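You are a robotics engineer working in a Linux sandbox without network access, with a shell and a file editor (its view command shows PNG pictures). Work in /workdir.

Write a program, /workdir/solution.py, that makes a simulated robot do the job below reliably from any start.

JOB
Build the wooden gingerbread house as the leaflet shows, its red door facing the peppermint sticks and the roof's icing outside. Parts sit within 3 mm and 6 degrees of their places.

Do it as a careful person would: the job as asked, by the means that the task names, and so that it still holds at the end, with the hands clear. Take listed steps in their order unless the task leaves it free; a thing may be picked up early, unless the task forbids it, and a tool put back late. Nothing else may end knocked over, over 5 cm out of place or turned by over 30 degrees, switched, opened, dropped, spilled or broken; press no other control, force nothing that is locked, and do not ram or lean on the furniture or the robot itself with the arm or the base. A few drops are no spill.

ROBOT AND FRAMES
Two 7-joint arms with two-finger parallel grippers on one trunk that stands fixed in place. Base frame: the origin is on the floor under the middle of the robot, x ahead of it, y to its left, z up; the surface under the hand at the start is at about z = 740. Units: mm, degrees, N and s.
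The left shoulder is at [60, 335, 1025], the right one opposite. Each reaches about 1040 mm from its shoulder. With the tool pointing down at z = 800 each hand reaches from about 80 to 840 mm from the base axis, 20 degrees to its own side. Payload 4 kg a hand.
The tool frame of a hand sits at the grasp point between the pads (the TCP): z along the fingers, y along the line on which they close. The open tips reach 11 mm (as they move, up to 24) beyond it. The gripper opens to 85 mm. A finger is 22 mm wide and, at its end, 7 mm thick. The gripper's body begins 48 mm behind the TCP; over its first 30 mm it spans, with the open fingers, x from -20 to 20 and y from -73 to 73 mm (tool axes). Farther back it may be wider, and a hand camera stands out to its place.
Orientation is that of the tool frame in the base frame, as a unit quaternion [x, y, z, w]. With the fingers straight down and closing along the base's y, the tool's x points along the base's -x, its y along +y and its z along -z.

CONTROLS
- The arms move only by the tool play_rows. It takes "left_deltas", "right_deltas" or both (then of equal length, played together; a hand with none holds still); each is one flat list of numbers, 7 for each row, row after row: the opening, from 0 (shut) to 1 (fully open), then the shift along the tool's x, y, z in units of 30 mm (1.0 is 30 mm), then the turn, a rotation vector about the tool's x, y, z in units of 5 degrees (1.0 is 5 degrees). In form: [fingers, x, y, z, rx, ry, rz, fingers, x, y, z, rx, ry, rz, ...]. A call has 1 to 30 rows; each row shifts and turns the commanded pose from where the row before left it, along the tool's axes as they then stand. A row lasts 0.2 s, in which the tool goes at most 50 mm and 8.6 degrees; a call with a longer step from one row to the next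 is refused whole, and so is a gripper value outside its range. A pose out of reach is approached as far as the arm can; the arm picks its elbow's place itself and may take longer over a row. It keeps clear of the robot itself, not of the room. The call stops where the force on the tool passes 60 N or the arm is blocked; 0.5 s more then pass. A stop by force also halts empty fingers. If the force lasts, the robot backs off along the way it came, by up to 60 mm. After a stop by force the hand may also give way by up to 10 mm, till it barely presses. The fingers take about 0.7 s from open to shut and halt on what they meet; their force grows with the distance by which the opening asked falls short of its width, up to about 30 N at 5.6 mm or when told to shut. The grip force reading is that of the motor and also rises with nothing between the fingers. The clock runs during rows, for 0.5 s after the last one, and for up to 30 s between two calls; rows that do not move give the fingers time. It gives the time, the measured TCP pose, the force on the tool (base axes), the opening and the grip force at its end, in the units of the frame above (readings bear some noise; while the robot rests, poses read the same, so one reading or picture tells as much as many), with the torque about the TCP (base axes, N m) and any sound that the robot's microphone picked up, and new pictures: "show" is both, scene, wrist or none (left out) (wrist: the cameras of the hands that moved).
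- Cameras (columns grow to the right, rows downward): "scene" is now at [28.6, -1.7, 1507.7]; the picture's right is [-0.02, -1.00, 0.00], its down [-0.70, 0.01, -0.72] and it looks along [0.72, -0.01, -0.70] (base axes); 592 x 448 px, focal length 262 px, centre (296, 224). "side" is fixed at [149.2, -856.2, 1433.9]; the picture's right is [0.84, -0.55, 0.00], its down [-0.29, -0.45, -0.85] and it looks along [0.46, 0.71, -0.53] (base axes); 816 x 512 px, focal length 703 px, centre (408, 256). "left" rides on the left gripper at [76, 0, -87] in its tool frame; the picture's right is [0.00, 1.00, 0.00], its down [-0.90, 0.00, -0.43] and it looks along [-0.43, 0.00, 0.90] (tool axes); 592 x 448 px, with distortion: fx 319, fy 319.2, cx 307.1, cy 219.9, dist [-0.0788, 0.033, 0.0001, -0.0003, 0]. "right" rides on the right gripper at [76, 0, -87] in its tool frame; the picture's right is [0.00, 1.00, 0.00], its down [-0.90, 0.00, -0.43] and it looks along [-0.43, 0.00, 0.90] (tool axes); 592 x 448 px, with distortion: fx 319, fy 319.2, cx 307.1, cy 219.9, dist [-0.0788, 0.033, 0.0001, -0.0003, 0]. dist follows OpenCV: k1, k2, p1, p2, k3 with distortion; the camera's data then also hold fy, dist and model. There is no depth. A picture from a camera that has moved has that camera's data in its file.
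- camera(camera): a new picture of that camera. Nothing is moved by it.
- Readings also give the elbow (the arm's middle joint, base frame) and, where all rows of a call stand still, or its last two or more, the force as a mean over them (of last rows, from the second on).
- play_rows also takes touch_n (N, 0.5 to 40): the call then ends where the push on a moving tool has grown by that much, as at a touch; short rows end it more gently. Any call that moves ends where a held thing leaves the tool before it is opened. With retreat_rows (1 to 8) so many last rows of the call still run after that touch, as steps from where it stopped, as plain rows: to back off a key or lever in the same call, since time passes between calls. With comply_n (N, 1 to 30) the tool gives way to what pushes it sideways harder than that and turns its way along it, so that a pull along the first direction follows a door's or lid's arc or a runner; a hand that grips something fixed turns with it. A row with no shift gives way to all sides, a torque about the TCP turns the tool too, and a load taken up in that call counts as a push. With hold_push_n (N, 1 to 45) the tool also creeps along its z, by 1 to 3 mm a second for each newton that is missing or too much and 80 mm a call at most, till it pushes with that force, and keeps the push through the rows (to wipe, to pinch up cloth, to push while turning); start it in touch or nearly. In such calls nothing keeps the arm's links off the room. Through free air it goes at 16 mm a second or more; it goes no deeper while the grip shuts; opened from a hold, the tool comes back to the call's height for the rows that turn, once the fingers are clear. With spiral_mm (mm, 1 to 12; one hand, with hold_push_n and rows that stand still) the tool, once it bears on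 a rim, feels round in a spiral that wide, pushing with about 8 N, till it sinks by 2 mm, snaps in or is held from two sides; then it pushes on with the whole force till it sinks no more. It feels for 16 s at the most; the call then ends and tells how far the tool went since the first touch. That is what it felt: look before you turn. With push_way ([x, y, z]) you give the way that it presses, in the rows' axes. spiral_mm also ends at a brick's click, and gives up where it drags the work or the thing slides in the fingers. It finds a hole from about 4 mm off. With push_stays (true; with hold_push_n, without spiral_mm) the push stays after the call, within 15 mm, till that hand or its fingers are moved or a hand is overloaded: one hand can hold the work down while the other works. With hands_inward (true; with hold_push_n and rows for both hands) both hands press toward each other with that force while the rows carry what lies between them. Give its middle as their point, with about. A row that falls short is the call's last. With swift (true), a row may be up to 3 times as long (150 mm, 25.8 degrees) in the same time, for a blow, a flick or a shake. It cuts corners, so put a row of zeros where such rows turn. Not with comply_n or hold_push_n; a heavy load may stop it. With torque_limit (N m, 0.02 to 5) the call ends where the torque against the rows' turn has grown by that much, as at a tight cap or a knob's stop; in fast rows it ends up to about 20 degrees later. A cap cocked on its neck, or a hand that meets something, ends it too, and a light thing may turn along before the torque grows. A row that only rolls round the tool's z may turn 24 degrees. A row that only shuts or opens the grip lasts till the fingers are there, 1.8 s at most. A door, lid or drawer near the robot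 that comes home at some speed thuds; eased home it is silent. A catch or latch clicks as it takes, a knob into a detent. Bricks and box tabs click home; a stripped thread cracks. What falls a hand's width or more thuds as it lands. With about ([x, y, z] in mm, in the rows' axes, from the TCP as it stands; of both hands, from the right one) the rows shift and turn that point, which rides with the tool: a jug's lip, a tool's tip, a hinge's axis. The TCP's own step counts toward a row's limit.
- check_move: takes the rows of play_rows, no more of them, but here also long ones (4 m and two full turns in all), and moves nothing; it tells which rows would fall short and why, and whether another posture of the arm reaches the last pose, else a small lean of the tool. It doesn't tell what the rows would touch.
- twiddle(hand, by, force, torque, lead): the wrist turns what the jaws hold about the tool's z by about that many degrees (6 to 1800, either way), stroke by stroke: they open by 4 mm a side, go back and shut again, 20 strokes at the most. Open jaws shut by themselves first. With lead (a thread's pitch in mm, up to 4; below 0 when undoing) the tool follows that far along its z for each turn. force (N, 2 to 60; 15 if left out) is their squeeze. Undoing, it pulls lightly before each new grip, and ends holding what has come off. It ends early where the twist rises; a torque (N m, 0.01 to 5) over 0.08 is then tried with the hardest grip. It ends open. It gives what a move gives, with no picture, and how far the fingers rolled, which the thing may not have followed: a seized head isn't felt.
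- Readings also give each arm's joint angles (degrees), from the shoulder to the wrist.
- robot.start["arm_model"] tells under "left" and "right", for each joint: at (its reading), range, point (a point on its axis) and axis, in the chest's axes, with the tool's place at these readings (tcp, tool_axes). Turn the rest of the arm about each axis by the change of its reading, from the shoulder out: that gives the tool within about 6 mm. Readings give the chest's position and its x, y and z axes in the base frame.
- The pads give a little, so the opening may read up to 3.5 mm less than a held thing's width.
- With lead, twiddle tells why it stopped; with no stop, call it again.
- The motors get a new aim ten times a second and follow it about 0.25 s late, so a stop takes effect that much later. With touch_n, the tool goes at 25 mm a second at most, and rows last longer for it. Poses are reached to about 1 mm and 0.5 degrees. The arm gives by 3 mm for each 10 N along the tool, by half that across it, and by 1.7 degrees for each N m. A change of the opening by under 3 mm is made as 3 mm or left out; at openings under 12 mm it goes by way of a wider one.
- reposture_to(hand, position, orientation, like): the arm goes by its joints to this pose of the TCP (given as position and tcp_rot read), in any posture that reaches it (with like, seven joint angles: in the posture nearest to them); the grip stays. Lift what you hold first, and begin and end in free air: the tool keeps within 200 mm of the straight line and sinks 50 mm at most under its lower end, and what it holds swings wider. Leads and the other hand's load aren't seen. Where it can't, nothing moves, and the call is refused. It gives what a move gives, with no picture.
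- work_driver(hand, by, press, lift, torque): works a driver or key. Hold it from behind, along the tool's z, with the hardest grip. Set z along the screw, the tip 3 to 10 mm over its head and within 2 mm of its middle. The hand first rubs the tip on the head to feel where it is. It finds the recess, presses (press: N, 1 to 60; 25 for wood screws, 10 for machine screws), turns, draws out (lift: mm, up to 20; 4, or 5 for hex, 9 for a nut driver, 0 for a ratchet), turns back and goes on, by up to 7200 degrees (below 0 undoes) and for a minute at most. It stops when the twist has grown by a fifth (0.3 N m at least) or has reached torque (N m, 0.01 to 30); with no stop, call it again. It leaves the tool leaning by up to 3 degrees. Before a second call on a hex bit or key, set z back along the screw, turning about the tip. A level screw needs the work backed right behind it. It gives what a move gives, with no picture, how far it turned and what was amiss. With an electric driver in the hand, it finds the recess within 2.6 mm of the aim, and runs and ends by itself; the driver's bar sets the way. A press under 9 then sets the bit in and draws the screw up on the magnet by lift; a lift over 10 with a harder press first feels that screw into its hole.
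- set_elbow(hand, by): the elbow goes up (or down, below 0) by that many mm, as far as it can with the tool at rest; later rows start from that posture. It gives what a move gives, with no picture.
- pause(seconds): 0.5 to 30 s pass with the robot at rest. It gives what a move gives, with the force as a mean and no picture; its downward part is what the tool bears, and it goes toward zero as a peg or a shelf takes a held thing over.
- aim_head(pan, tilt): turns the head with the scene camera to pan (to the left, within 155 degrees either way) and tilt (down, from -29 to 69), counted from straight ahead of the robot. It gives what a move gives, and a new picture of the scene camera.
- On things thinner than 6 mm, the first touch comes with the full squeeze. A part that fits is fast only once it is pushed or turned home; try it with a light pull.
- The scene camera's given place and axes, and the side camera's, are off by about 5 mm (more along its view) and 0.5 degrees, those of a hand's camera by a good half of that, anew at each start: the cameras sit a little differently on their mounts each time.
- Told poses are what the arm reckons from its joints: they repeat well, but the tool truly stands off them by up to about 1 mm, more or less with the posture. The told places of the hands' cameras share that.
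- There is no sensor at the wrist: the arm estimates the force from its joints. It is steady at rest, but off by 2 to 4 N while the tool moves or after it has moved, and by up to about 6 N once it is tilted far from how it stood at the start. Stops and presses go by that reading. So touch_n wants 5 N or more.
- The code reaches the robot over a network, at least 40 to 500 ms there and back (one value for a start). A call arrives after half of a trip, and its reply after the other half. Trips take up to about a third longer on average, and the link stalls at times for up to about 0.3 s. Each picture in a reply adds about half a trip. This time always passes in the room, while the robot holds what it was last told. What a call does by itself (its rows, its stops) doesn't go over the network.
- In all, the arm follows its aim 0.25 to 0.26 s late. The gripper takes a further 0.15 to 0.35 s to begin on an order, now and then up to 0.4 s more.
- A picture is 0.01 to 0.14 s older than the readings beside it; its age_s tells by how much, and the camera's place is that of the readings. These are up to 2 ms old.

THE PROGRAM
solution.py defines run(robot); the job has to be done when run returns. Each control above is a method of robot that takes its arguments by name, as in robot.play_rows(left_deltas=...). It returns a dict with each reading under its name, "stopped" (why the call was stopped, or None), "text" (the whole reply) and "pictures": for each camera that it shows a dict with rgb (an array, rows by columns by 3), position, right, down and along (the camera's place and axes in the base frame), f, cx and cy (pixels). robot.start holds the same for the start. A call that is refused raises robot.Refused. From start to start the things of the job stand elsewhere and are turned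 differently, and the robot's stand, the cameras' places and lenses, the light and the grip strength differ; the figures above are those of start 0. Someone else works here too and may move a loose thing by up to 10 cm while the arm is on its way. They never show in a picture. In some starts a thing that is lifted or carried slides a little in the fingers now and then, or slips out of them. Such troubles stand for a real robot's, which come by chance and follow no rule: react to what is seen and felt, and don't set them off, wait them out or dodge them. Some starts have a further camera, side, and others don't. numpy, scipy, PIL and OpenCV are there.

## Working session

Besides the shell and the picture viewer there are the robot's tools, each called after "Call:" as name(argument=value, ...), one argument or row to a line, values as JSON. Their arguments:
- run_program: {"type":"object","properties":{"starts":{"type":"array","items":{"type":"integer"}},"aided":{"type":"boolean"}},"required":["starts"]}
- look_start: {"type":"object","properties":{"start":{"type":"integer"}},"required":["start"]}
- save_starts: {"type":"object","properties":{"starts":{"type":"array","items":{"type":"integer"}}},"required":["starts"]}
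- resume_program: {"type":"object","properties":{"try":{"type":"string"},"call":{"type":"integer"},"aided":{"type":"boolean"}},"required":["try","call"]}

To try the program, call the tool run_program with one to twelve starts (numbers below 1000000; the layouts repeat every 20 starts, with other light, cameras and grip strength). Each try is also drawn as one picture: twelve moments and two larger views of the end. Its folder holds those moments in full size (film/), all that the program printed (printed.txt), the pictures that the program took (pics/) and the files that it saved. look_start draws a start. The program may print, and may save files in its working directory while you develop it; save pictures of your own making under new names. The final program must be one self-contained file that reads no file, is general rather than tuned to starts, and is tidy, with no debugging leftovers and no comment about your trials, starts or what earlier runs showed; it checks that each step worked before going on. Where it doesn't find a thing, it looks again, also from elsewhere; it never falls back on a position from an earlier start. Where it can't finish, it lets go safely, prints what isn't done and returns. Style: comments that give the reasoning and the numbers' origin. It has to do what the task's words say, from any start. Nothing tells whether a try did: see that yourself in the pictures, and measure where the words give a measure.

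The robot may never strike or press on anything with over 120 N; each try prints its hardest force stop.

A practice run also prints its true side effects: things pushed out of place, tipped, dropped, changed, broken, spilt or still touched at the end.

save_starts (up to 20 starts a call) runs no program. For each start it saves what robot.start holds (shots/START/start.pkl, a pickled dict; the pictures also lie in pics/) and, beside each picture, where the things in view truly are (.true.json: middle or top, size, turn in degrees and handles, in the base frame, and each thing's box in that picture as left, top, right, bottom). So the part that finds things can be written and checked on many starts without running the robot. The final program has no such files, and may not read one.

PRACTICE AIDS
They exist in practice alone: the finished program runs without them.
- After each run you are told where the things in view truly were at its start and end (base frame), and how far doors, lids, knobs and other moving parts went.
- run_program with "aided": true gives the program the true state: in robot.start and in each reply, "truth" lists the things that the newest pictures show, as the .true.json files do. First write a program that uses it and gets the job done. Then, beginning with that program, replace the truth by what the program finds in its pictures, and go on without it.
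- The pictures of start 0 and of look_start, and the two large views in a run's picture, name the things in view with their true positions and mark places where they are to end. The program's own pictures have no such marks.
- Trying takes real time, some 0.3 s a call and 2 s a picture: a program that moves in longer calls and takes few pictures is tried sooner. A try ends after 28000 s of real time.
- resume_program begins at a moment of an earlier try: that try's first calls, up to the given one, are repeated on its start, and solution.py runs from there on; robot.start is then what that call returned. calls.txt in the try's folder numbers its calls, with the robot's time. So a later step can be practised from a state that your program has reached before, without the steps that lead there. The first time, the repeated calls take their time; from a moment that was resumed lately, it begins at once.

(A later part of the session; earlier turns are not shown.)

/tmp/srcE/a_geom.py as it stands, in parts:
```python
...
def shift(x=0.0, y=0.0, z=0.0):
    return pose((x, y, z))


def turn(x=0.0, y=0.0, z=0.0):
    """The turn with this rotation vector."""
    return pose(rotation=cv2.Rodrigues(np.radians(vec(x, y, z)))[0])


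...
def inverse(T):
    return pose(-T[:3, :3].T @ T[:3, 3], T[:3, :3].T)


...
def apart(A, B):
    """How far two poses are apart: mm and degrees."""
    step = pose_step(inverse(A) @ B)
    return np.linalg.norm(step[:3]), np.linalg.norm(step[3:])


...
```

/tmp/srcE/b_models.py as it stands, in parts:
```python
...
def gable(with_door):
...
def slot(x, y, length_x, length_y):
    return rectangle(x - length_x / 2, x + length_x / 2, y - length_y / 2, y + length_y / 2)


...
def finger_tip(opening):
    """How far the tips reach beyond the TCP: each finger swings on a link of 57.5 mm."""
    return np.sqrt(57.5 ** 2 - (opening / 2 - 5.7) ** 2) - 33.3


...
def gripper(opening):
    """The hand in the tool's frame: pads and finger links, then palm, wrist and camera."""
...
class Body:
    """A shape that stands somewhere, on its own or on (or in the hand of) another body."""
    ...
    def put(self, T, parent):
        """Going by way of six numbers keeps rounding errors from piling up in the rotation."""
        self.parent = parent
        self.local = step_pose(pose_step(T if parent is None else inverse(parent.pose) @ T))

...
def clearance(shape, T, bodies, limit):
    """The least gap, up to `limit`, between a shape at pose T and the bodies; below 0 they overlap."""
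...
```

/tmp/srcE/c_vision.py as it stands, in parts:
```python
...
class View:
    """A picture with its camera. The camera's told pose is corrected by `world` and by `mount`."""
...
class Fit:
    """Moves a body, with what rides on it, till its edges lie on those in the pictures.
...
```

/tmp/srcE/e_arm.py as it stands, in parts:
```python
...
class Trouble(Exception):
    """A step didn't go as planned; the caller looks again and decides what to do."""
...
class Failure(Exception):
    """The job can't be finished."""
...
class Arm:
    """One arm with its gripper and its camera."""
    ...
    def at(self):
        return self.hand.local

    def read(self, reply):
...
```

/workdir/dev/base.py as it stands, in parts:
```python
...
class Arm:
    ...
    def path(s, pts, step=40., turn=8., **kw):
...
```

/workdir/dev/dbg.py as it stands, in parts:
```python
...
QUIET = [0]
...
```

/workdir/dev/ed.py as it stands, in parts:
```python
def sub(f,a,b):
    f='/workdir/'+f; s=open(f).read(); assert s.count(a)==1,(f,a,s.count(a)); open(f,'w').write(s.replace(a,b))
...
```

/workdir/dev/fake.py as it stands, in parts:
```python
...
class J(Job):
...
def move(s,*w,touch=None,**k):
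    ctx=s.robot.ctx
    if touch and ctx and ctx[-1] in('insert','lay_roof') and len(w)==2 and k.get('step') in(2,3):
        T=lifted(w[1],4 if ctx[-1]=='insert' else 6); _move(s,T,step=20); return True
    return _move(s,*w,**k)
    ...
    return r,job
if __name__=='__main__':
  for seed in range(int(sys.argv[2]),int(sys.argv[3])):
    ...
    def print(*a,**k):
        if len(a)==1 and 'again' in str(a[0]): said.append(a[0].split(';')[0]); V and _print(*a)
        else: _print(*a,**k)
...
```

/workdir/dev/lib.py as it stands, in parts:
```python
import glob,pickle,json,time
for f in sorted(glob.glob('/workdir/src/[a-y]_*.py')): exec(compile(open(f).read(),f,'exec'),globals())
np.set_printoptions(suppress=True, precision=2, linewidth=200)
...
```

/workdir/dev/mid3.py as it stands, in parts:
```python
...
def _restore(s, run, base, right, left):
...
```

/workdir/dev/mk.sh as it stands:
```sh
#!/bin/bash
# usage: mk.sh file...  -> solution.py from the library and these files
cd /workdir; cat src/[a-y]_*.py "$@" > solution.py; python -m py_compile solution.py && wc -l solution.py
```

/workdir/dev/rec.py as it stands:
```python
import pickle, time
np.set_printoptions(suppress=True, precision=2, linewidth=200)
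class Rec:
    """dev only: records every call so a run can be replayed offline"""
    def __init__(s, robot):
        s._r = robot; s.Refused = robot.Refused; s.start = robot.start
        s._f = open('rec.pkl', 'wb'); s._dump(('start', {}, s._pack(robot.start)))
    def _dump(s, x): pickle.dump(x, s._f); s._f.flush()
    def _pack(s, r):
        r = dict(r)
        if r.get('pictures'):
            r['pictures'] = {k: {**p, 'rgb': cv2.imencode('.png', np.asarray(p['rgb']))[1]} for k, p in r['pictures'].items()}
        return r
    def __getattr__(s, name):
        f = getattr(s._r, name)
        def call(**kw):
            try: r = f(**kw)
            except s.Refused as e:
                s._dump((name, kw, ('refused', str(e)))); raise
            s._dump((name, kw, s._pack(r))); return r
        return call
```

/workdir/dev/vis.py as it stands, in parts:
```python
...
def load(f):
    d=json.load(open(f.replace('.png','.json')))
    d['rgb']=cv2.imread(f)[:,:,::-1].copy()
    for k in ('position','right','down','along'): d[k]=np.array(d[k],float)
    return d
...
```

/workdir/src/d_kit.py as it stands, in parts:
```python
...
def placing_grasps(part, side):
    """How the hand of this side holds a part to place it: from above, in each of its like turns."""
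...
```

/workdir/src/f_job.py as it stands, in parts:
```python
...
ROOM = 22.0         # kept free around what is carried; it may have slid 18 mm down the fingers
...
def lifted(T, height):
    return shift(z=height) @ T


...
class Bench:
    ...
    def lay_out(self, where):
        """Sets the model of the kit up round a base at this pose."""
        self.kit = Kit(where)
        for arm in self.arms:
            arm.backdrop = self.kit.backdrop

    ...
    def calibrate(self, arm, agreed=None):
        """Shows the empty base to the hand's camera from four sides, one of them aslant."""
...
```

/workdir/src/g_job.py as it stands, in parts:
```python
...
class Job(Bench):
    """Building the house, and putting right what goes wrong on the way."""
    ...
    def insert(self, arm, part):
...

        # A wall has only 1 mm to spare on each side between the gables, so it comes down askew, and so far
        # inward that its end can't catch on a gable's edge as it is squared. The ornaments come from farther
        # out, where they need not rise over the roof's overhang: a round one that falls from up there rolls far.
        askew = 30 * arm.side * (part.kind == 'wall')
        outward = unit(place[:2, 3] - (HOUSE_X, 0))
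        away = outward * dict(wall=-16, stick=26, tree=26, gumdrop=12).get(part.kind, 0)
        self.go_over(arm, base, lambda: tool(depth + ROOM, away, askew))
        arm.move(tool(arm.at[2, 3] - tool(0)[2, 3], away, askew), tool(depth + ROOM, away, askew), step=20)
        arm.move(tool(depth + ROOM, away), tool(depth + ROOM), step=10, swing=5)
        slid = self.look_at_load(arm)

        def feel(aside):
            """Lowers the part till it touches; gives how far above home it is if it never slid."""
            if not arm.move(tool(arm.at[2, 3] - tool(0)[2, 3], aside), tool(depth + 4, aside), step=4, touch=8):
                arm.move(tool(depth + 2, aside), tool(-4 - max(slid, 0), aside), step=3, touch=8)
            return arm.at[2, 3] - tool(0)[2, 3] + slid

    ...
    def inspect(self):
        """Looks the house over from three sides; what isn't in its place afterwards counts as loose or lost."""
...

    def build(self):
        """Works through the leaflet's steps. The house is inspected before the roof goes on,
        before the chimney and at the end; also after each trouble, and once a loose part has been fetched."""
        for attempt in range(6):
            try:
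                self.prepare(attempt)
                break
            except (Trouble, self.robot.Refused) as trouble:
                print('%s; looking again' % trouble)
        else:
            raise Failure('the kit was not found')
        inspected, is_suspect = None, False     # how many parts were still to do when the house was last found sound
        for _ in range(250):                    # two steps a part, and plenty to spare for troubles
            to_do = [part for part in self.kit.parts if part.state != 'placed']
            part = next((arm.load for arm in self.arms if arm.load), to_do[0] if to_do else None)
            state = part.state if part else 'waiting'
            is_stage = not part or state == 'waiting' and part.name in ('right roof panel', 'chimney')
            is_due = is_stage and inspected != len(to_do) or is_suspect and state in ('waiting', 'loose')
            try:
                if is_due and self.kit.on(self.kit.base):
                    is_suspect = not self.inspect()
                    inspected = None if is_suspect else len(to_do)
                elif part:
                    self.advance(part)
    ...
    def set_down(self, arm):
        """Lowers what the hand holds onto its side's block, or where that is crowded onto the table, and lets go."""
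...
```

```bash
cd /workdir && sed -n 1,96p src/d_kit.py; cat dev/ed.py
```

```text
# ---------------------------------------------------------------- the kit

BASE_Z = 774.0      # first guess of the base's top: table 740, pastry board 14, base 20
HOUSE_X = 30.0      # the middle of the house, on the base


class Part(Body):
    """A part of the house. It starts at `seat` on its block; `place` is its pose on the base."""

    def __init__(self, name, kind, shape, block, seat, place):
        super().__init__(name, shape, seat, block)
        self.kind, self.block, self.seat, self.place = kind, block, seat, place
        self.is_round = kind in ('stick', 'gumdrop')
        # The turns about its own upright after which it looks the same.
        self.turns = range(0, 360, 15) if self.is_round else (0,) if kind == 'roof' or 'door' in name else (0, 180)
        self.state = 'waiting'      # then held and placed; after a fall, lost and then loose
        self.is_pinpointed = False  # while loose: seen closely, and not touched since
        self.troubles = 0
        self.earlier_troubles = 0   # those from before it was last picked up

    def off(self, home):
        """How far its middle is from where it would be at this pose, and how far it is turned: mm and degrees."""
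        mm = np.linalg.norm(self.middle - apply(home, self.shape.middle))
        if self.is_round:
            upright = self.pose[:3, 2] @ home[:3, 2]
            return mm, np.degrees(np.arccos(min(1, abs(upright) if self.kind == 'stick' else upright)))
        return mm, min(apart(self.pose, home @ turn(z=yaw))[1] for yaw in self.turns)


def roof_place(side, slope=SLOPE):
    """A roof panel with its foot in the hooks of one side (1 is the left), at this slope."""
    return (shift(HOUSE_X, side * HOOK[0], HOOK[1]) @ turn(z=-90 * side) @ turn(y=90 - SLOPE)
            @ shift(z=PLATE * np.sin(np.radians(slope - SLOPE))) @ turn(y=SLOPE - slope) @ shift(-PLATE / 2, 0, TAB))


class Kit:
    """The base, the two slotted blocks and the parts, in the order of the leaflet's steps.

    The base's x axis points from the sticks' holes to the house, so the door looks along -x.
    `where` is the base's pose; the blocks' poses are first guesses, which the pictures then correct.
    """

    def __init__(self, where):
        self.base = Body('snow base', snow_base(), where)
        self.board = Body('board', Shape([box('board', (-160, 160), (-380, 380), (-14, 0))]), where @ shift(10, 0, -20))
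        self.table = Body('table', Shape([box('table', (-210, 600), (-1500, 630), (-40, 0))]), shift(z=-14), self.board)
        # The leaflets lean back somewhere behind the board, and a wall runs along the table's left end.
        leaflets = Solid('room', *([(220, y, 0), (280, y, 260), (500, y, 260), (500, y, 0)] for y in (-900, 150)))
        side_wall = box('room', (-900, 600), (630, 700), (-40, 1200))
        self.backdrop = Body('backdrop', Shape([leaflets, side_wall]), np.eye(4), self.board)
        left = Body('left block', slotted_block(
            [slot(x, 0, 6.8, width) for x, width in ((105, 60.8), (55, 60.8), (5, 44.8), (-45, 44.8))]
            + [slot(-100, y, 6.8, 16.8) for y in (-40, 40)]), where @ shift(10, 250, -2))
        right = Body('right block', slotted_block(
            [slot(105, 0, 6.8, 125.8), slot(55, 0, 6.8, 125.8), slot(-5, 0, 16.8, 14.8)]
            + [circle(-45, y, 6.4) for y in (-55, 55)]
            + [circle(-100, y, 4.4) for y in (-55, 0, 55)]), where @ shift(10, -250, -2))
        self.holders = [self.base, left, right]
        self.parts = [
            Part('window gable', 'gable', gable(False), left, shift(105), shift(75)),
            Part('door gable', 'gable', gable(True), left, shift(55), shift(-15)),
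            Part('right wall', 'wall', wall(), left, shift(5), shift(HOUSE_X, -50) @ turn(z=-90)),
            Part('left wall', 'wall', wall(), left, shift(-45), shift(HOUSE_X, 50) @ turn(z=-90)),
            Part('right roof panel', 'roof', roof(), right, shift(55), roof_place(-1)),
            Part('left roof panel', 'roof', roof(), right, shift(105), roof_place(1)),
            Part('chimney', 'chimney', chimney(), right, shift(-5), shift(HOUSE_X, 0, 108.5)),
            Part('left stick', 'stick', stick(), right, shift(-45, 55), shift(-47, 32)),
            Part('right stick', 'stick', stick(), right, shift(-45, -55), shift(-47, -32)),
            Part('left tree', 'tree', tree(), left, shift(-100, -40), shift(-22, 98)),
            Part('right tree', 'tree', tree(), left, shift(-100, 40), shift(-22, -98)),
            Part('red gumdrop', 'gumdrop', gumdrop('red'), right, shift(-100, -55), shift(-76, 80)),
            Part('yellow gumdrop', 'gumdrop', gumdrop('yellow'), right, shift(-100, 55), shift(-80, 0)),
            Part('green gumdrop', 'gumdrop', gumdrop('green'), right, shift(-100, 0), shift(-76, -80))]

    def on(self, holder):
        return [part for part in self.parts if part.parent is holder]

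    @property
    def bodies(self):
        """Everything whose place is known."""
        known = [part for part in self.parts if part.state != 'lost']
        return [self.table, self.backdrop, self.board, *self.holders, *known]


# ---------------------------------------------------------------- grasps

class Grasp(typing.NamedTuple):
    """The tool's pose in a part's frame, the opening to come with, and the width between the pads."""
    pose: np.ndarray
    opening: float
    width: float
    for_placing: bool = False


def sub(f,a,b):
    f='/workdir/'+f; s=open(f).read(); assert s.count(a)==1,(f,a,s.count(a)); open(f,'w').write(s.replace(a,b))
def cut(f,a,z,b):
    """replaces from a up to (not including) z"""
    f='/workdir/'+f; s=open(f).read(); assert s.count(a)==1,(f,a,s.count(a)); i=s.index(a); j=s.index(z,i+len(a)) if z else len(s); open(f,'w').write(s[:i]+b+s[j:])
A,B,C,D,E,F,G=('src/'+n for n in ('a_geom.py','b_models.py','c_vision.py','d_kit.py','e_arm.py','f_job.py','g_job.py'))
```

```bash
cd /workdir && cat dev/lib.py | head -40; cat > dev/t71.py <<'EOF'
# statistics of the load's match in the high and the low view of plain runs
import sys, glob, json, os, pickle
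src = ''.join(open(f).read() for f in sorted(glob.glob('/workdir/src/[a-y]_*.py')))
exec(src)
np.set_printoptions(suppress=True, precision=2, linewidth=200)
def pic(f):
    d = json.load(open(f.replace('.png', '.json'))); d['rgb'] = cv2.imread(f)[:, :, ::-1].copy(); return d
START = pickle.load(open(glob.glob('/workdir/shots/*/start.pkl')[0], 'rb'))
class R:
    start = START
    class Refused(Exception): pass
def setup(run):
    files = [f for f in sorted(glob.glob('/workdir/runs/%s/pics/*.png' % run), key=lambda f: int(os.path.basename(f).split('_')[0])) if not os.path.basename(f).startswith('000') and ('left' in f or 'right' in f)]
    s = Job(R)
    t = pic(files[3]); t = View(t).told @ inverse(Arm.CAMERA)
    s.lay_out(shift(*(t @ shift(-20))[:2, 3], 774))
    it = iter(files)
    def look(a):
        v = View(pic(next(it)), a.mount, a.white, a.world)
        v.hands = [Body('hand', gripper(50), v.told @ inverse(Arm.CAMERA))]; return v
    s.look, s.travel = look, lambda *a, **k: None
    s.calibrate(s.right); s.lay_out(s.kit.base.pose); s.calibrate(s.left, s.kit.base.pose)
    del s.look, s.travel
    return s, list(it)
def view_of(s, f, width):
    arm = s.left if 'left' in os.path.basename(f) else s.right
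    v = View(pic(f), arm.mount, arm.white, arm.world)
    arm.hand.local = v.told @ inverse(Arm.CAMERA); arm.hand.shape = gripper(round(width))
    v.hands = [Body('hand', arm.hand.shape, arm.at)]
    return arm, v
def cases(run):
    s, files = setup(run)
    k = 0
    for part in s.kit.parts:
        while k < len(files) - 2:
            arm = s.left if 'left' in os.path.basename(files[k]) else s.right
            d = json.load(open(files[k].replace('.png', '.json'))); d['rgb'] = np.zeros((4, 4, 3))
            tool = View(d).told @ inverse(Arm.CAMERA)
            g = placing_grasps(part, arm.side)[0]
            mm, deg = apart(lifted(tool, -tool[2, 3]), lifted(T := part.pose @ g.pose @ shift(z=-50), -T[2, 3]))
            k += 1
            if mm < 12 and deg < 5: break
        else: return
        part.parent, part.local, part.state = arm.hand, inverse(g.pose), 'held'
        arm.load, arm.grasp = part, g
        yield s, arm, part, files[k:k + 2]
        arm.load = None
        part.parent, part.local, part.state = s.kit.base, part.place, 'placed'
if __name__ == '__main__':
  for run in sys.argv[1:]:
    try:
        for s, arm, part, fs in cases(run):
            out = []
            for f in fs:
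                a, v = view_of(s, f, arm.grasp.width)
                part.local = inverse(arm.grasp.pose)
                fit = Fit(part, [v], s.kit.bodies, (0.3, 0.3, 2, 0.3, 1, 0.3), arm.at @ shift(z=12))
                out.append('%s z%.0f m %.2f n %d dz %.1f' % (os.path.basename(f)[:-4], arm.at[2, 3], fit.match, fit.count, fit.step[2]))
            print(run, part.kind, ' | '.join(out), flush=True)
    except Exception as e:
        print(run, 'ERR', repr(e))
EOF
time python dev/t71.py 065_start237 065_start230
```

```text
import glob,pickle,json,time
for f in sorted(glob.glob('/workdir/src/[a-y]_*.py')): exec(compile(open(f).read(),f,'exec'),globals())
np.set_printoptions(suppress=True, precision=2, linewidth=200)
def loadpic(f):
    d=json.load(open(f.replace('.png','.json'))); d['rgb']=cv2.imread(f)[:,:,::-1].copy(); return d
def draw(view, edges=(), sc=2, gamma=0.8, crop=None):
    im=(255*(np.clip(view.raw[:,:,::-1],0,255)/255.)**gamma).astype(np.uint8)
    im=cv2.resize(im,None,fx=sc,fy=sc,interpolation=cv2.INTER_CUBIC)
    for e in edges:
        if e.view is not view: continue
        for p,f,m in zip(e.pixels,e.found,e.merit):
            ok=((m>0)&(abs(f)<1)).any()
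            cv2.circle(im,tuple(np.round(((p+.5)*sc-.5)*16).astype(int)),16,(0,255,0) if ok else (255,0,255),-1,cv2.LINE_AA,4)
    if crop: im=im[crop[1]*sc:crop[3]*sc,crop[0]*sc:crop[2]*sc]
    return im
def render(view, scene):
    u,v=np.meshgrid(np.arange(view.size[0]),np.arange(view.size[1]))
    d,o,p,c=cast(view,np.c_[u.ravel(),v.ravel()].astype(float),scene)
    return c.reshape(*u.shape,3)[:,:,::-1].astype(np.uint8), o.reshape(u.shape)
def mont(ims,cols,out):
    h=max(i.shape[0] for i in ims); w=max(i.shape[1] for i in ims)
    ims=[cv2.copyMakeBorder(i,0,h-i.shape[0],0,w-i.shape[1],0) for i in ims]
    while len(ims)%cols: ims.append(np.zeros_like(ims[0]))
    cv2.imwrite(out,np.vstack([np.hstack(ims[r:r+cols]) for r in range(0,len(ims),cols)]))
def label(im,t):
    im=np.ascontiguousarray(im); cv2.putText(im,str(t),(4,14),0,0.5,(0,255,255),1); return im
def rectify(view,T,ur,vr,res=8,grid=10,gamma=0.7):
    """plane x=0 of T, y to the right (flipped if seen from -x), z up"""
    us=np.arange(ur[0],ur[1],1/res);vs=np.arange(vr[1],vr[0],-1/res)
    U,V=np.meshgrid(us,vs)
    q=view.project(apply(T,np.stack([0*U,U,V],-1))).astype(np.float32)
    im=cv2.remap(view.raw[:,:,::-1],q,None,cv2.INTER_CUBIC)
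    im=(255*(np.clip(im,0,255)/255.)**gamma).astype(np.uint8)
    if grid:
        ov=im.copy()
        for a in np.arange(np.ceil(ur[0]/grid)*grid,ur[1],grid):
            x=int(round((a-ur[0])*res)); cv2.line(ov,(x,0),(x,im.shape[0]),(255,255,0),1)
            for o in (im,ov): cv2.putText(o,str(int(a)),(x+2,12),0,0.4,(0,255,255),1)
        for a in np.arange(np.ceil(vr[0]/grid)*grid,vr[1],grid):
            y=int(round((vr[1]-a)*res)); cv2.line(ov,(0,y),(im.shape[1],y),(255,255,0),1)
065_start237 gable 067_left z906 m 0.96 n 110 dz 0.4 | 072_left z906 m 0.96 n 110 dz 0.4
065_start237 gable 095_left z906 m 0.96 n 135 dz 0.7 | 099_left z905 m 0.96 n 135 dz 0.7
065_start237 wall 122_left z983 m 0.31 n 93 dz 0.7 | 131_left z981 m 0.30 n 90 dz 0.3
065_start230 gable 067_left z905 m 0.86 n 183 dz 2.5 | 071_left z906 m 0.80 n 186 dz 2.5
065_start230 gable 095_left z905 m 0.93 n 232 dz 2.5 | 099_left z905 m 0.94 n 208 dz 2.6
065_start230 wall 136_left z981 m 0.63 n 114 dz -0.4 | 140_left z865 m 0.74 n 84 dz -0.2
065_start230 wall 162_left z981 m 0.56 n 110 dz -0.1 | 166_left z866 m 0.62 n 80 dz -0.0
065_start230 roof 206_right z999 m 0.55 n 112 dz 1.4 | 209_right z969 m 0.58 n 101 dz 1.0
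065_start230 roof 234_right z1023 m 0.94 n 111 dz -0.7 | 237_right z969 m 0.92 n 101 dz -0.8
065_start230 chimney 274_right z981 m 0.55 n 125 dz 0.9 | 278_right z982 m 0.59 n 125 dz 0.8
065_start230 stick 298_right z856 m 0.78 n 155 dz -0.6 | 302_right z855 m 0.76 n 154 dz -0.7
065_start230 stick 323_right z856 m 0.81 n 154 dz -1.1 | 327_right z856 m 0.77 n 154 dz -1.1
065_start230 tree 350_left z865 m 0.78 n 92 dz -0.7 | 354_left z866 m 0.99 n 75 dz -0.6
065_start230 tree 379_left z866 m 1.00 n 94 dz -0.4 | 383_left z865 m 0.75 n 95 dz -0.5
065_start230 gumdrop 407_right z837 m 0.69 n 48 dz -1.4 | 411_right z836 m 0.51 n 49 dz -1.6
065_start230 gumdrop 434_right z838 m 0.50 n 48 dz -0.6 | 438_right z838 m 0.56 n 50 dz -0.8
065_start230 gumdrop 458_right z836 m 0.74 n 46 dz -1.4 | 462_right z837 m 0.72 n 50 dz -1.4
real	0m3.599s
user	0m3.409s
sys	0m0.169s
```

```bash
cd /workdir && ls runs | cut -d_ -f1 | sort | uniq -c | awk '$1>=6' | tr '\n' ' '; R=$(ls runs | grep -E '^(045|046|047|055|056|057|062|065)_'); echo $R | wc -w; echo $R | xargs -n 20 -P 2 env OMP_NUM_THREADS=1 python dev/t71.py > /tmp/t71.txt; python - <<'EOF'
import re,collections,numpy as np
D=collections.defaultdict(list)
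for l in open('/tmp/t71.txt'):
    w=l.split()
    if 'ERR' in l: print(l); continue
    m=[float(x) for x in re.findall(r' m ([\d.]+)',l)]
    D[w[1]].append((m[0],l.strip()))
for k,v in D.items():
    v.sort(); print(k,len(v),np.percentile([x[0] for x in v],[2,5,10,25,50]))
    for x in v[:7]: print('    ',x[1])
EOF
```

```text
      8 013       6 015      12 016      10 022       8 023      10 024       8 026       6 027       6 031       6 034      10 036       6 043      10 045      10 046      10 047      10 055      10 062      10 065 62
056_start219 ERR IndexError('list index out of range')

057_start219 ERR Trouble('the snow base is not where it was')

gable 120 [0.7576 0.8695 0.93   0.95   0.96  ]
     046_start191 gable 061_left z946 m 0.05 n 99 dz 0.5 | 066_left z931 m 0.10 n 110 dz -0.2
     045_start187 gable 060_left z946 m 0.09 n 102 dz -0.5 | 065_left z931 m 0.10 n 111 dz 0.1
     055_start218 gable 067_left z906 m 0.75 n 110 dz 2.6 | 072_left z906 m 0.91 n 90 dz 4.9
     045_start186 gable 093_left z905 m 0.77 n 142 dz 9.0 | 097_left z906 m 0.82 n 142 dz 9.1
     062_start221 gable 068_left z905 m 0.81 n 106 dz 6.9 | 073_left z906 m 0.89 n 114 dz 10.3
     065_start230 gable 067_left z905 m 0.86 n 183 dz 2.5 | 071_left z906 m 0.80 n 186 dz 2.5
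     055_start211 gable 096_left z907 m 0.87 n 250 dz 1.1 | 100_left z907 m 0.91 n 306 dz 1.0
wall 119 [0.04 0.05 0.07 0.48 0.54]
     065_start232 wall 142_left z874 m 0.03 n 89 dz -0.7 | 147_left z873 m 0.13 n 91 dz 0.1
     045_start185 wall 160_left z875 m 0.04 n 90 dz -0.9 | 165_left z874 m 0.31 n 94 dz 1.0
     047_start203 wall 115_left z874 m 0.04 n 91 dz -0.8 | 119_left z874 m 0.10 n 89 dz 0.6
     062_start220 wall 142_left z874 m 0.04 n 91 dz -0.3 | 147_left z874 m 0.23 n 83 dz 0.1
     047_start203 wall 159_left z874 m 0.05 n 91 dz -0.6 | 164_left z873 m 0.19 n 91 dz 0.2
     047_start204 wall 117_left z875 m 0.05 n 82 dz -0.4 | 122_left z875 m 0.11 n 85 dz 0.4
     062_start226 wall 142_left z874 m 0.05 n 82 dz 0.7 | 147_left z874 m 0.10 n 84 dz -0.0
roof 118 [0.5168 0.55   0.587  0.6425 0.845 ]
     045_start184 roof 211_right z907 m 0.07 n 136 dz -0.4 | 215_right z872 m 0.21 n 135 dz 0.2
     045_start187 roof 206_right z960 m 0.49 n 108 dz 0.5 | 209_right z947 m 0.45 n 107 dz 0.4
     062_start221 roof 198_right z997 m 0.51 n 111 dz 2.0 | 202_right z969 m 0.59 n 105 dz 0.1
     055_start215 roof 201_right z997 m 0.53 n 97 dz 0.6 | 204_right z969 m 0.62 n 94 dz 0.6
     065_start234 roof 193_right z997 m 0.54 n 107 dz 2.0 | 196_right z969 m 0.56 n 108 dz 1.6
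     045_start186 roof 208_right z959 m 0.55 n 95 dz 0.1 | 211_right z945 m 0.53 n 98 dz 0.1
     065_start230 roof 206_right z999 m 0.55 n 112 dz 1.4 | 209_right z969 m 0.58 n 101 dz 1.0
chimney 58 [0.4614 0.487  0.54   0.56   0.59  ]
     046_start193 chimney 265_right z936 m 0.05 n 129 dz -0.0 | 270_right z973 m 0.21 n 126 dz 0.2
     055_start211 chimney 262_right z982 m 0.46 n 126 dz 0.4 | 266_right z982 m 0.48 n 128 dz 0.4
     065_start234 chimney 261_right z981 m 0.47 n 129 dz 1.0 | 265_right z982 m 0.44 n 132 dz 1.1
     062_start223 chimney 319_right z980 m 0.49 n 116 dz 0.9 | 323_right z981 m 0.54 n 116 dz 0.9
     065_start235 chimney 337_right z982 m 0.53 n 133 dz 0.8 | 341_right z982 m 0.53 n 124 dz 0.8
     046_start199 chimney 251_right z981 m 0.54 n 127 dz -0.2 | 256_right z982 m 0.58 n 126 dz -0.1
     055_start214 chimney 312_right z979 m 0.54 n 123 dz 0.0 | 316_right z982 m 0.56 n 130 dz 0.0
stick 115 [0.222 0.744 0.764 0.78  0.81 ]
     055_start219 stick 289_left z984 m 0.00 n 0 dz 0.0 | 294_left z984 m 0.05 n 40 dz 1.4
     046_start193 stick 380_right z864 m 0.03 n 144 dz -3.2 | 384_right z865 m 0.03 n 140 dz 0.7
     065_start235 stick 387_right z937 m 0.04 n 157 dz -0.2 | 391_right z938 m 0.06 n 159 dz -0.8
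     055_start215 stick 319_right z936 m 0.69 n 133 dz 4.0 | 323_right z857 m 0.60 n 149 dz 4.0
     055_start212 stick 282_right z923 m 0.70 n 149 dz -2.0 | 286_right z857 m 0.66 n 159 dz -2.0
     062_start227 stick 309_right z858 m 0.73 n 148 dz 2.5 | 313_right z856 m 0.65 n 147 dz 2.3
     047_start209 stick 303_right z937 m 0.75 n 148 dz 1.6 | 307_right z857 m 0.66 n 157 dz 1.1
tree 114 [0.77   0.78   0.793  0.8825 0.96  ]
     055_start212 tree 367_left z937 m 0.02 n 42 dz 1.3 | 372_left z938 m 0.00 n 44 dz 0.0
     065_start232 tree 351_left z866 m 0.68 n 44 dz 1.1 | 355_left z867 m 0.94 n 35 dz 0.8
     062_start220 tree 574_left z867 m 0.77 n 44 dz 0.9 | 578_left z865 m 0.84 n 31 dz 0.5
     062_start225 tree 334_left z866 m 0.77 n 44 dz 0.0 | 338_left z866 m 1.00 n 28 dz -0.0
     062_start229 tree 333_left z867 m 0.77 n 44 dz 0.4 | 337_left z867 m 1.00 n 35 dz 0.4
     062_start221 tree 343_left z866 m 0.78 n 45 dz 2.2 | 347_left z866 m 0.84 n 31 dz 0.5
     065_start230 tree 350_left z865 m 0.78 n 92 dz -0.7 | 354_left z866 m 0.99 n 75 dz -0.6
gumdrop 171 [0.408 0.45  0.5   0.595 0.71 ]
     055_start215 gumdrop 398_right z838 m 0.12 n 48 dz 0.9 | 402_right z837 m 0.86 n 51 dz 6.3
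     062_start220 gumdrop 660_right z936 m 0.13 n 70 dz 2.5 | 664_right z937 m 0.22 n 63 dz 2.1
     055_start212 gumdrop 489_right z838 m 0.38 n 47 dz -1.2 | 493_right z837 m 0.45 n 51 dz -1.4
     062_start227 gumdrop 447_right z839 m 0.40 n 48 dz 0.8 | 451_right z838 m 0.41 n 51 dz 0.9
     065_start239 gumdrop 436_right z837 m 0.42 n 40 dz -1.8 | 440_right z837 m 0.42 n 40 dz -0.8
     062_start222 gumdrop 417_right z839 m 0.43 n 46 dz 0.3 | 422_right z838 m 0.39 n 46 dz 0.6
     062_start229 gumdrop 414_right z838 m 0.43 n 49 dz 0.4 | 419_right z838 m 0.47 n 49 dz 0.7
```

```bash
cd /workdir && python - <<'EOF'
s=open('dev/t71.py').read()
s=s.replace("""        else: return
""","""        else: return
        def tool_at(k):
            d = json.load(open(files[k].replace('.png', '.json'))); d['rgb'] = np.zeros((4, 4, 3))
            return View(d).told @ inverse(Arm.CAMERA)
        while k < len(files) - 2 and np.linalg.norm((tool_at(k) - s.kit.base.pose @ part.place)[:2, 3]) > 60: k += 1
""")
open('dev/t71.py','w').write(s)
EOF
cat > dev/t72.py <<'EOF'
exec(open('/workdir/dev/t71.py').read().split("if __name__")[0])
for run in sys.argv[1:]:
    try:
        for s, arm, part, fs in cases(run):
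            if part.kind == 'roof': break
            if part.kind != 'wall': continue
            for f in fs + (['/workdir/runs/065_start237/pics/136_left.png'] if '237' in run else []):
                a, view = view_of(s, f, arm.grasp.width)
                part.local = inverse(arm.grasp.pose); held = part.pose
                frame = arm.at @ shift(z=finger_tip(6))
                def fit(slide, swing, aside=0):
                    part.put(frame @ turn(y=swing) @ shift(aside, 0, slide) @ inverse(frame) @ held, arm.hand)
                    r = Fit(part, [view], s.kit.bodies, (2, 0.3, 2, 0.3, 2, 0.3), frame)
                    return r.match, r.count, slide, swing, r.step[[0, 2, 4]]
                near = max((fit(sl, 0) for sl in (0, 4, 8, 12, 16)), key=lambda r: r[0])
                far = sorted((fit(sl, sw) for sl in (22, 26, 30, 34) for sw in range(-32, 33, 8)), key=lambda r: -r[0])
                print(run, os.path.basename(f)[:-4], 'z%.0f' % arm.at[2, 3], 'near %.2f n%d sl%d' % near[:3], '| far %.2f n%d sl%d sw%d %s' % far[0], '| 2nd %.2f n%d sl%d sw%d' % far[1][:4], flush=True)
    except Exception as e:
        print(run, 'ERR', repr(e))
EOF
time OMP_NUM_THREADS=1 python dev/t72.py 065_start237 065_start230 065_start231 065_start232
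```

```text
065_start237 122_left z983 near 0.46 n78 sl16 | far 0.79 n89 sl26 sw24 [-8.3   7.01 -4.91] | 2nd 0.77 n99 sl30 sw24
065_start237 131_left z981 near 0.52 n77 sl16 | far 0.78 n92 sl26 sw8 [-3.93  3.16  0.55] | 2nd 0.77 n95 sl26 sw16
065_start237 136_left z864 near 0.23 n53 sl12 | far 0.26 n73 sl26 sw0 [-0.55 -1.92  0.12] | 2nd 0.26 n66 sl22 sw0
065_start230 136_left z981 near 0.73 n98 sl8 | far 0.55 n89 sl22 sw-8 [ 1.17 -0.22  0.66] | 2nd 0.53 n116 sl22 sw8
065_start230 140_left z865 near 0.83 n103 sl8 | far 0.73 n73 sl26 sw16 [-3.62 -4.79  0.38] | 2nd 0.71 n83 sl22 sw8
065_start230 162_left z981 near 0.71 n107 sl16 | far 0.63 n121 sl22 sw8 [-4.29 -4.95  0.43] | 2nd 0.59 n79 sl26 sw-8
065_start230 166_left z866 near 0.82 n100 sl12 | far 0.71 n87 sl22 sw8 [-1.88 -4.13  2.31] | 2nd 0.63 n70 sl26 sw16
065_start231 122_left z980 near 0.57 n75 sl16 | far 0.53 n68 sl22 sw0 [-0.28 -2.32  0.3 ] | 2nd 0.48 n85 sl22 sw16
065_start231 126_left z865 near 0.77 n64 sl4 | far 0.75 n55 sl22 sw16 [-0.13 -4.21 -2.98] | 2nd 0.60 n65 sl22 sw24
065_start231 148_left z981 near 0.54 n71 sl12 | far 0.46 n84 sl22 sw8 [-1.5  -2.01 -0.37] | 2nd 0.45 n74 sl26 sw24
065_start231 152_left z865 near 0.71 n65 sl4 | far 0.61 n64 sl22 sw24 [ 0.86 -4.43  0.61] | 2nd 0.58 n65 sl22 sw16
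065_start232 122_left z984 near 0.65 n79 sl4 | far 0.59 n68 sl22 sw0 [-1.01 -1.84  0.4 ] | 2nd 0.57 n89 sl22 sw8
065_start232 126_left z866 near 0.73 n60 sl8 | far 0.72 n50 sl22 sw8 [-0.39 -5.52  3.  ] | 2nd 0.59 n63 sl22 sw24
065_start232 166_left z982 near 0.60 n81 sl4 | far 0.51 n83 sl22 sw8 [-0.89 -2.16 -1.07] | 2nd 0.50 n74 sl22 sw24
065_start232 170_left z866 near 0.73 n64 sl8 | far 0.63 n65 sl22 sw24 [ 1.06 -3.49  1.04] | 2nd 0.61 n54 sl22 sw16
real	0m13.374s
user	0m13.235s
sys	0m0.119s
```

```bash
cd /workdir && python - <<'EOF'
exec(open('/workdir/dev/ed.py').read())
sub(G, """        arm.move(tool(arm.at[2, 3] - tool(0)[2, 3], away, askew), tool(depth + ROOM, away, askew), step=20)
""", """        above = tool(arm.at[2, 3] - tool(0)[2, 3], away, askew)
        if arm.move(above, tool(depth + ROOM, away, askew), step=10, touch=12):
            # The way down is free, so the part must hang from the fingers' very tips, up to 40 mm lower than planned.
            part.put(lifted(part.pose, -40), arm.hand)
            arm.move(above, lifted(above, 40), step=7)
            self.set_down(arm)
            raise Trouble('the %s met something on its way down' % part.name)
""")
sub(G, """    def build(self):
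""", """    def next_part(self, to_do):
        \"\"\"What a hand holds comes first, then the leaflet's order. But a gable
        that pushing doesn't straighten may be propped by a wall which has missed its slot.\"\"\"
        props = [wall for gable in to_do[:1] if gable.kind == 'gable' and gable.state == 'loose' and gable.troubles
                 for wall in to_do if wall.kind == 'wall' and wall.state == 'loose'
                 and clearance(wall.shape, wall.pose, [gable], 3) < 3]
        return next(filter(None, [self.left.load, self.right.load, *props, *to_do]), None)

    def build(self):
""")
sub(G, """            part = next((arm.load for arm in self.arms if arm.load), to_do[0] if to_do else None)
""", """            part = self.next_part(to_do)
""")
EOF
cat > dev/mid5.py <<'EOF'

# ======== dev only
exec(open('/workdir/dev/mid3.py').read().split('def _prepare')[0])
def _prepare(s, attempt):
    QUIET[0] += 1
    _restore(s, '065_start237', (399, 0, 774), (13, 18, 23, 28), (36, 41, 46, 51))
    QUIET[0] -= 1
    for p in s.kit.parts[:2]: p.parent, p.local, p.state = s.kit.base, p.place, 'placed'
    p, arm = s.kit.parts[2], s.left
    if arm.width < 10:
        g = placing_grasps(p, 1)[0]
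        p.parent, p.local, p.state = arm.hand, inverse(g.pose), 'held'
        arm.load, arm.grasp, arm.opening = p, g, 0
    else:
        p.parent, p.local, p.state = s.kit.base, p.place, 'placed'
        s.inspect()
Job.prepare = _prepare
_adv = Job.advance
def _adv2(s, part):
    if part.kind == 'roof': raise Failure('enough')
    return _adv(s, part)
Job.advance = _adv2
EOF
dev/mk.sh dev/rec.py dev/dbg.py dev/mid5.py
```

```text
2318 solution.py
```

Call:
resume_program(
  try="065_start237",
  call=98,
  aided=true,
)

```text
start 237: the program ran to its end; ended at 464 s after 174 calls; force stops 0; side effects: none; picture: runs/069_start237/film.png
truly, at the start (base frame, mm): door gable middle [462.0, 250.0, 825.0], turned -90.0 degrees; window gable middle [514.0, 250.0, 825.0], turned -90.0 degrees; side wall panel middle [414.0, 250.0, 799.0], turned -90.0 degrees; side wall panel middle [364.0, 250.0, 799.0], turned -90.0 degrees; roof panel middle [517.0, -250.0, 801.0], turned -90.0 degrees; roof panel middle [467.0, -250.0, 801.0], turned -90.0 degrees; chimney middle [404.0, -250.0, 792.0], turned -90.0 degrees; fir tree middle [309.0, 290.0, 802.0], turned -90.0 degrees; fir tree middle [309.0, 210.0, 802.0], turned -90.0 degrees; peppermint stick middle [364.0, -195.0, 790.0], turned -90.0 degrees; peppermint stick middle [364.0, -305.0, 790.0], turned -90.0 degrees; red gumdrop middle [309.0, -305.0, 777.0], turned -90.0 degrees; yellow gumdrop middle [309.0, -195.0, 777.0], turned -90.0 degrees; green gumdrop middle [309.0, -250.0, 777.0], turned -90.0 degrees; slotted block middle [409.0, 250.0, 763.0], turned -90.0 degrees; snow base middle [399.0, 0.0, 764.0], turned -90.0 degrees
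truly, at the end (base frame, mm): door gable middle [382.0, 1.0, 827.0], turned -90.0 degrees; window gable middle [474.0, 1.0, 827.0], turned -90.0 degrees; side wall panel middle [429.0, -50.0, 801.0], turned 0.0 degrees; side wall panel middle [429.0, 50.0, 801.0], turned 180.0 degrees; roof panel middle [517.0, -250.0, 801.0], turned -90.0 degrees; roof panel middle [467.0, -250.0, 801.0], turned -90.0 degrees; chimney middle [404.0, -250.0, 792.0], turned -90.0 degrees; fir tree middle [309.0, 290.0, 802.0], turned -90.0 degrees; fir tree middle [309.0, 210.0, 802.0], turned -90.0 degrees; peppermint stick middle [364.0, -195.0, 790.0], turned -90.0 degrees; peppermint stick middle [364.0, -305.0, 790.0], turned -90.0 degrees; red gumdrop middle [309.0, -305.0, 777.0], turned -90.0 degrees; yellow gumdrop middle [309.0, -195.0, 777.0], turned -90.0 degrees; green gumdrop middle [309.0, -250.0, 777.0], turned -90.0 degrees; slotted block middle [409.0, 250.0, 763.0], turned -90.0 degrees; slotted block middle [409.0, -250.0, 763.0], turned -90.0 degrees
the right wall met something on its way down; trying again
Not finished: enough. Not done: right roof panel, left roof panel, chimney, left stick, right stick, left tree, right tree, red gumdrop, yellow gumdrop, green gumdrop.
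time 464 calls 174
```

```bash
cd /workdir && grep -v "   fit\|   move" runs/069_start237/log.txt | cut -c1-170 | head -70; grep "move" runs/069_start237/log.txt | head -8 | cut -c1-170
```

```text
[0 160] calibrate right
[0 160] MOUNT right [-0.23 -0.82 -1.65  0.23  0.01 -0.11] base [398.99   0.03 773.49   0.01  -0.    -0.14] worst 1.5 [200. 200. 200.]
[0 160] calibrate left
[0 160] MOUNT left [-0.45 -0.35  7.96 -0.16  0.13 -0.01] base [400.2   -0.29 773.86  -0.02  -0.01   0.03] worst 1.8 [200. 200. 200.]
[0 160] insert left right wall
[6 175] set_down left
[12 187] TROUBLE in insert the right wall met something on its way down
[12 187] inspect
[24 206] verify left window gable
[36 223] look_closely window gable
[36 223]    best window gable match 0.51 n 1335 at [477.33   0.12 828.66] tilt 3 truth-model [ 2.67  0.88 -1.66] yaw -90.0 tilt 6
[36 223]    best window gable match 0.79 n 1337 at [479.73   0.21 826.33] tilt 6 truth-model [0.27 0.79 0.67] yaw -90.0 tilt 6
[36 223]    best window gable match 0.79 n 1328 at [479.74   0.21 826.33] tilt 6 truth-model [0.26 0.79 0.67] yaw -90.0 tilt 6
[36 223]   -> look_closely True
[36 223]   -> verify False
[36 223]   -> inspect False
[36 223] inspect
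[48 244] verify left door gable
[48 244]   -> verify True
[48 244]   -> inspect True
[48 244] straighten window gable
[48 244] poke left window gable
[53 260]   -> poke True
[55 261] verify left window gable
[55 261]   -> verify True
[67 280] look_closely right wall
[67 280]    best right wall match 0.06 n 940 at [475.14 285.08 814.62] tilt 2 truth-model [ 48.86 -13.08 -39.62] yaw -87.0 tilt 90
[67 280]    best right wall match 0.83 n 1271 at [525.22 271.46 774.46] tilt 90 truth-model [-1.22  0.54  0.54] yaw -87.0 tilt 90
[67 280]    best right wall match 0.83 n 1270 at [525.22 271.46 774.46] tilt 90 truth-model [-1.22  0.54  0.54] yaw -87.0 tilt 90
[67 280]   -> look_closely True
[67 280] fetch right wall
[67 280] loose_grasps left right wall
[71 291]    GRASP w 44/62 tip [  2.   0. -12.] yaw 183 lean [ 0. -1.] 
[71 291] take left right wall
[76 300] hand_over left
[78 300] ELBOW left 11 16 raised 0 gaps 301 [  1.5  33.9  -9.4 109.    9.1  36.7 -19.7]
[80 305] ELBOW left 2 5 raised 1 gaps 167 [-31.   36.6 -42.6 122.5 -18.4  26.7  74.8]
[82 309] ELBOW left 3 3 raised 1 gaps 189 [-28.6  32.2 -30.9 127.9 -44.5  33.2 118.1]
[89 318]    best right wall match 0.65 n 487 at [349.96 129.1  902.32] tilt 47 truth-model [-0.96 -0.1   1.68] yaw -180.0 tilt 46
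[89 318]    best right wall match 0.64 n 495 at [349.95 129.01 902.34] tilt 47 truth-model [-0.95 -0.01  1.66] yaw -180.0 tilt 46
[89 318]    best right wall match 0.67 n 470 at [349.99 129.11 902.33] tilt 47 truth-model [-0.99 -0.11  1.67] yaw -180.0 tilt 46
[92 325]    GRASP w 6/26 tip [ 0. -0. 34.] yaw -180 lean [46. -0.] placing
[92 325] take right right wall
[103 339] measure_hold right
[105 342] insert right right wall
[111 358] look_at_load right
[113 359]   -> look_at_load 0.2951303313890321
[119 369] verify right right wall
[119 369]   -> verify True
[119 369] inspect
[131 386] verify right window gable
[131 386]   -> verify True
[131 386] verify right door gable
[131 386]   -> verify True
[131 386] verify right right wall
[131 386]   -> verify True
[131 386]   -> inspect True
[131 386] pick left wall
[138 398]    GRASP w 6/26 tip [ 0.  0. 34.] yaw 90 lean [0. 0.] placing
[138 398] take left left wall
[143 406] insert left left wall
[149 421] look_at_load left
[151 422]   -> look_at_load 0.4940100908530667
[157 432] verify left left wall
[157 432]   -> verify True
[157 432] inspect
[172 459] verify left window gable
[172 459]   -> verify True
[172 459] verify left door gable
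[172 459]   -> verify True
[2 163]    move left   at [429.41 -33.97 981.61] err [0.51 0.09 0.13] 0.27 w 5.9 q [ 20  39 -47  74  28  78  85]
[5 170]    move left 12 TOUCH at [429.09 -35.86 886.63] err [ 0.05 -2.25 21.23] 0.23 w 5.9 q [ 21  44 -43  84  32  64  80]
[6 175]    move left   at [ 429.72  -32.42 1022.63] err [0.69 1.21 0.9 ] 0.34 w 5.9 q [ 20  37 -47  70  26  84  86]
[8 181]    move left   at [478.36 280.58 905.77] err [-1.38  0.77  0.35] 0.28 w 5.9 q [-14  28 -30 103  17  54  67]
[9 183]    move left 6 TOUCH at [478.35 280.39 884.47] err [-0.   -0.19 34.88] 0.00 w 5.9 q [-14  30 -31 104  20  51  64]
[10 184]    move left   at [478.36 280.69 887.67] err [0.  0.3 0.2] 0.00 w 5.9 q [-15  30 -31 104  19  52  65]
[11 185]    move left   at [478.36 280.69 887.57] err [-0.   0.  -0.1] 0.11 w 25.9 q [-15  30 -31 104  19  52  65]
[12 187]    move left   at [478.26 280.17 937.87] err [-0.24 -0.22  0.3 ] 0.11 w 25.9 q [-16  26 -33 100  16  60  68]
```

Call:
resume_program(
  try="065_start237",
  call=130,
  aided=true,
)

```text
start 237: the program ran to its end; ended at 571 s after 201 calls; force stops 0; side effects: none; picture: runs/070_start237/film.png
truly, at the start (base frame, mm): door gable middle [462.0, 250.0, 825.0], turned -90.0 degrees; window gable middle [514.0, 250.0, 825.0], turned -90.0 degrees; side wall panel middle [414.0, 250.0, 799.0], turned -90.0 degrees; side wall panel middle [364.0, 250.0, 799.0], turned -90.0 degrees; roof panel middle [517.0, -250.0, 801.0], turned -90.0 degrees; roof panel middle [467.0, -250.0, 801.0], turned -90.0 degrees; chimney middle [404.0, -250.0, 792.0], turned -90.0 degrees; fir tree middle [309.0, 290.0, 802.0], turned -90.0 degrees; fir tree middle [309.0, 210.0, 802.0], turned -90.0 degrees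; peppermint stick middle [364.0, -195.0, 790.0], turned -90.0 degrees; peppermint stick middle [364.0, -305.0, 790.0], turned -90.0 degrees; red gumdrop middle [309.0, -305.0, 777.0], turned -90.0 degrees; yellow gumdrop middle [309.0, -195.0, 777.0], turned -90.0 degrees; green gumdrop middle [309.0, -250.0, 777.0], turned -90.0 degrees; slotted block middle [409.0, 250.0, 763.0], turned -90.0 degrees; snow base middle [399.0, 0.0, 764.0], turned -90.0 degrees
truly, at the end (base frame, mm): door gable middle [382.0, 0.0, 827.0], turned -90.0 degrees; window gable middle [474.0, 0.0, 827.0], turned -90.0 degrees; side wall panel middle [428.0, -50.0, 801.0], turned 180.0 degrees; side wall panel middle [429.0, 50.0, 801.0], turned 180.0 degrees; roof panel middle [517.0, -250.0, 801.0], turned -90.0 degrees; roof panel middle [467.0, -250.0, 801.0], turned -90.0 degrees; chimney middle [404.0, -250.0, 792.0], turned -90.0 degrees; fir tree middle [309.0, 290.0, 802.0], turned -90.0 degrees; fir tree middle [309.0, 210.0, 802.0], turned -90.0 degrees; peppermint stick middle [364.0, -195.0, 790.0], turned -90.0 degrees; peppermint stick middle [364.0, -305.0, 790.0], turned -90.0 degrees; red gumdrop middle [309.0, -305.0, 777.0], turned -90.0 degrees; yellow gumdrop middle [309.0, -195.0, 777.0], turned -90.0 degrees; green gumdrop middle [309.0, -250.0, 777.0], turned -90.0 degrees; slotted block middle [409.0, 250.0, 763.0], turned -90.0 degrees; slotted block middle [409.0, -250.0, 763.0], turned -90.0 degrees
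the window gable still leans; trying again
Not finished: enough. Not done: right roof panel, left roof panel, chimney, left stick, right stick, left tree, right tree, red gumdrop, yellow gumdrop, green gumdrop.
time 571 calls 201
```

```bash
cd /workdir && dev/mk.sh && awk 'length>120' solution.py && cp solution.py keep/solution_071.py && cp -r src keep/src_071
```

```text
2159 solution.py
```

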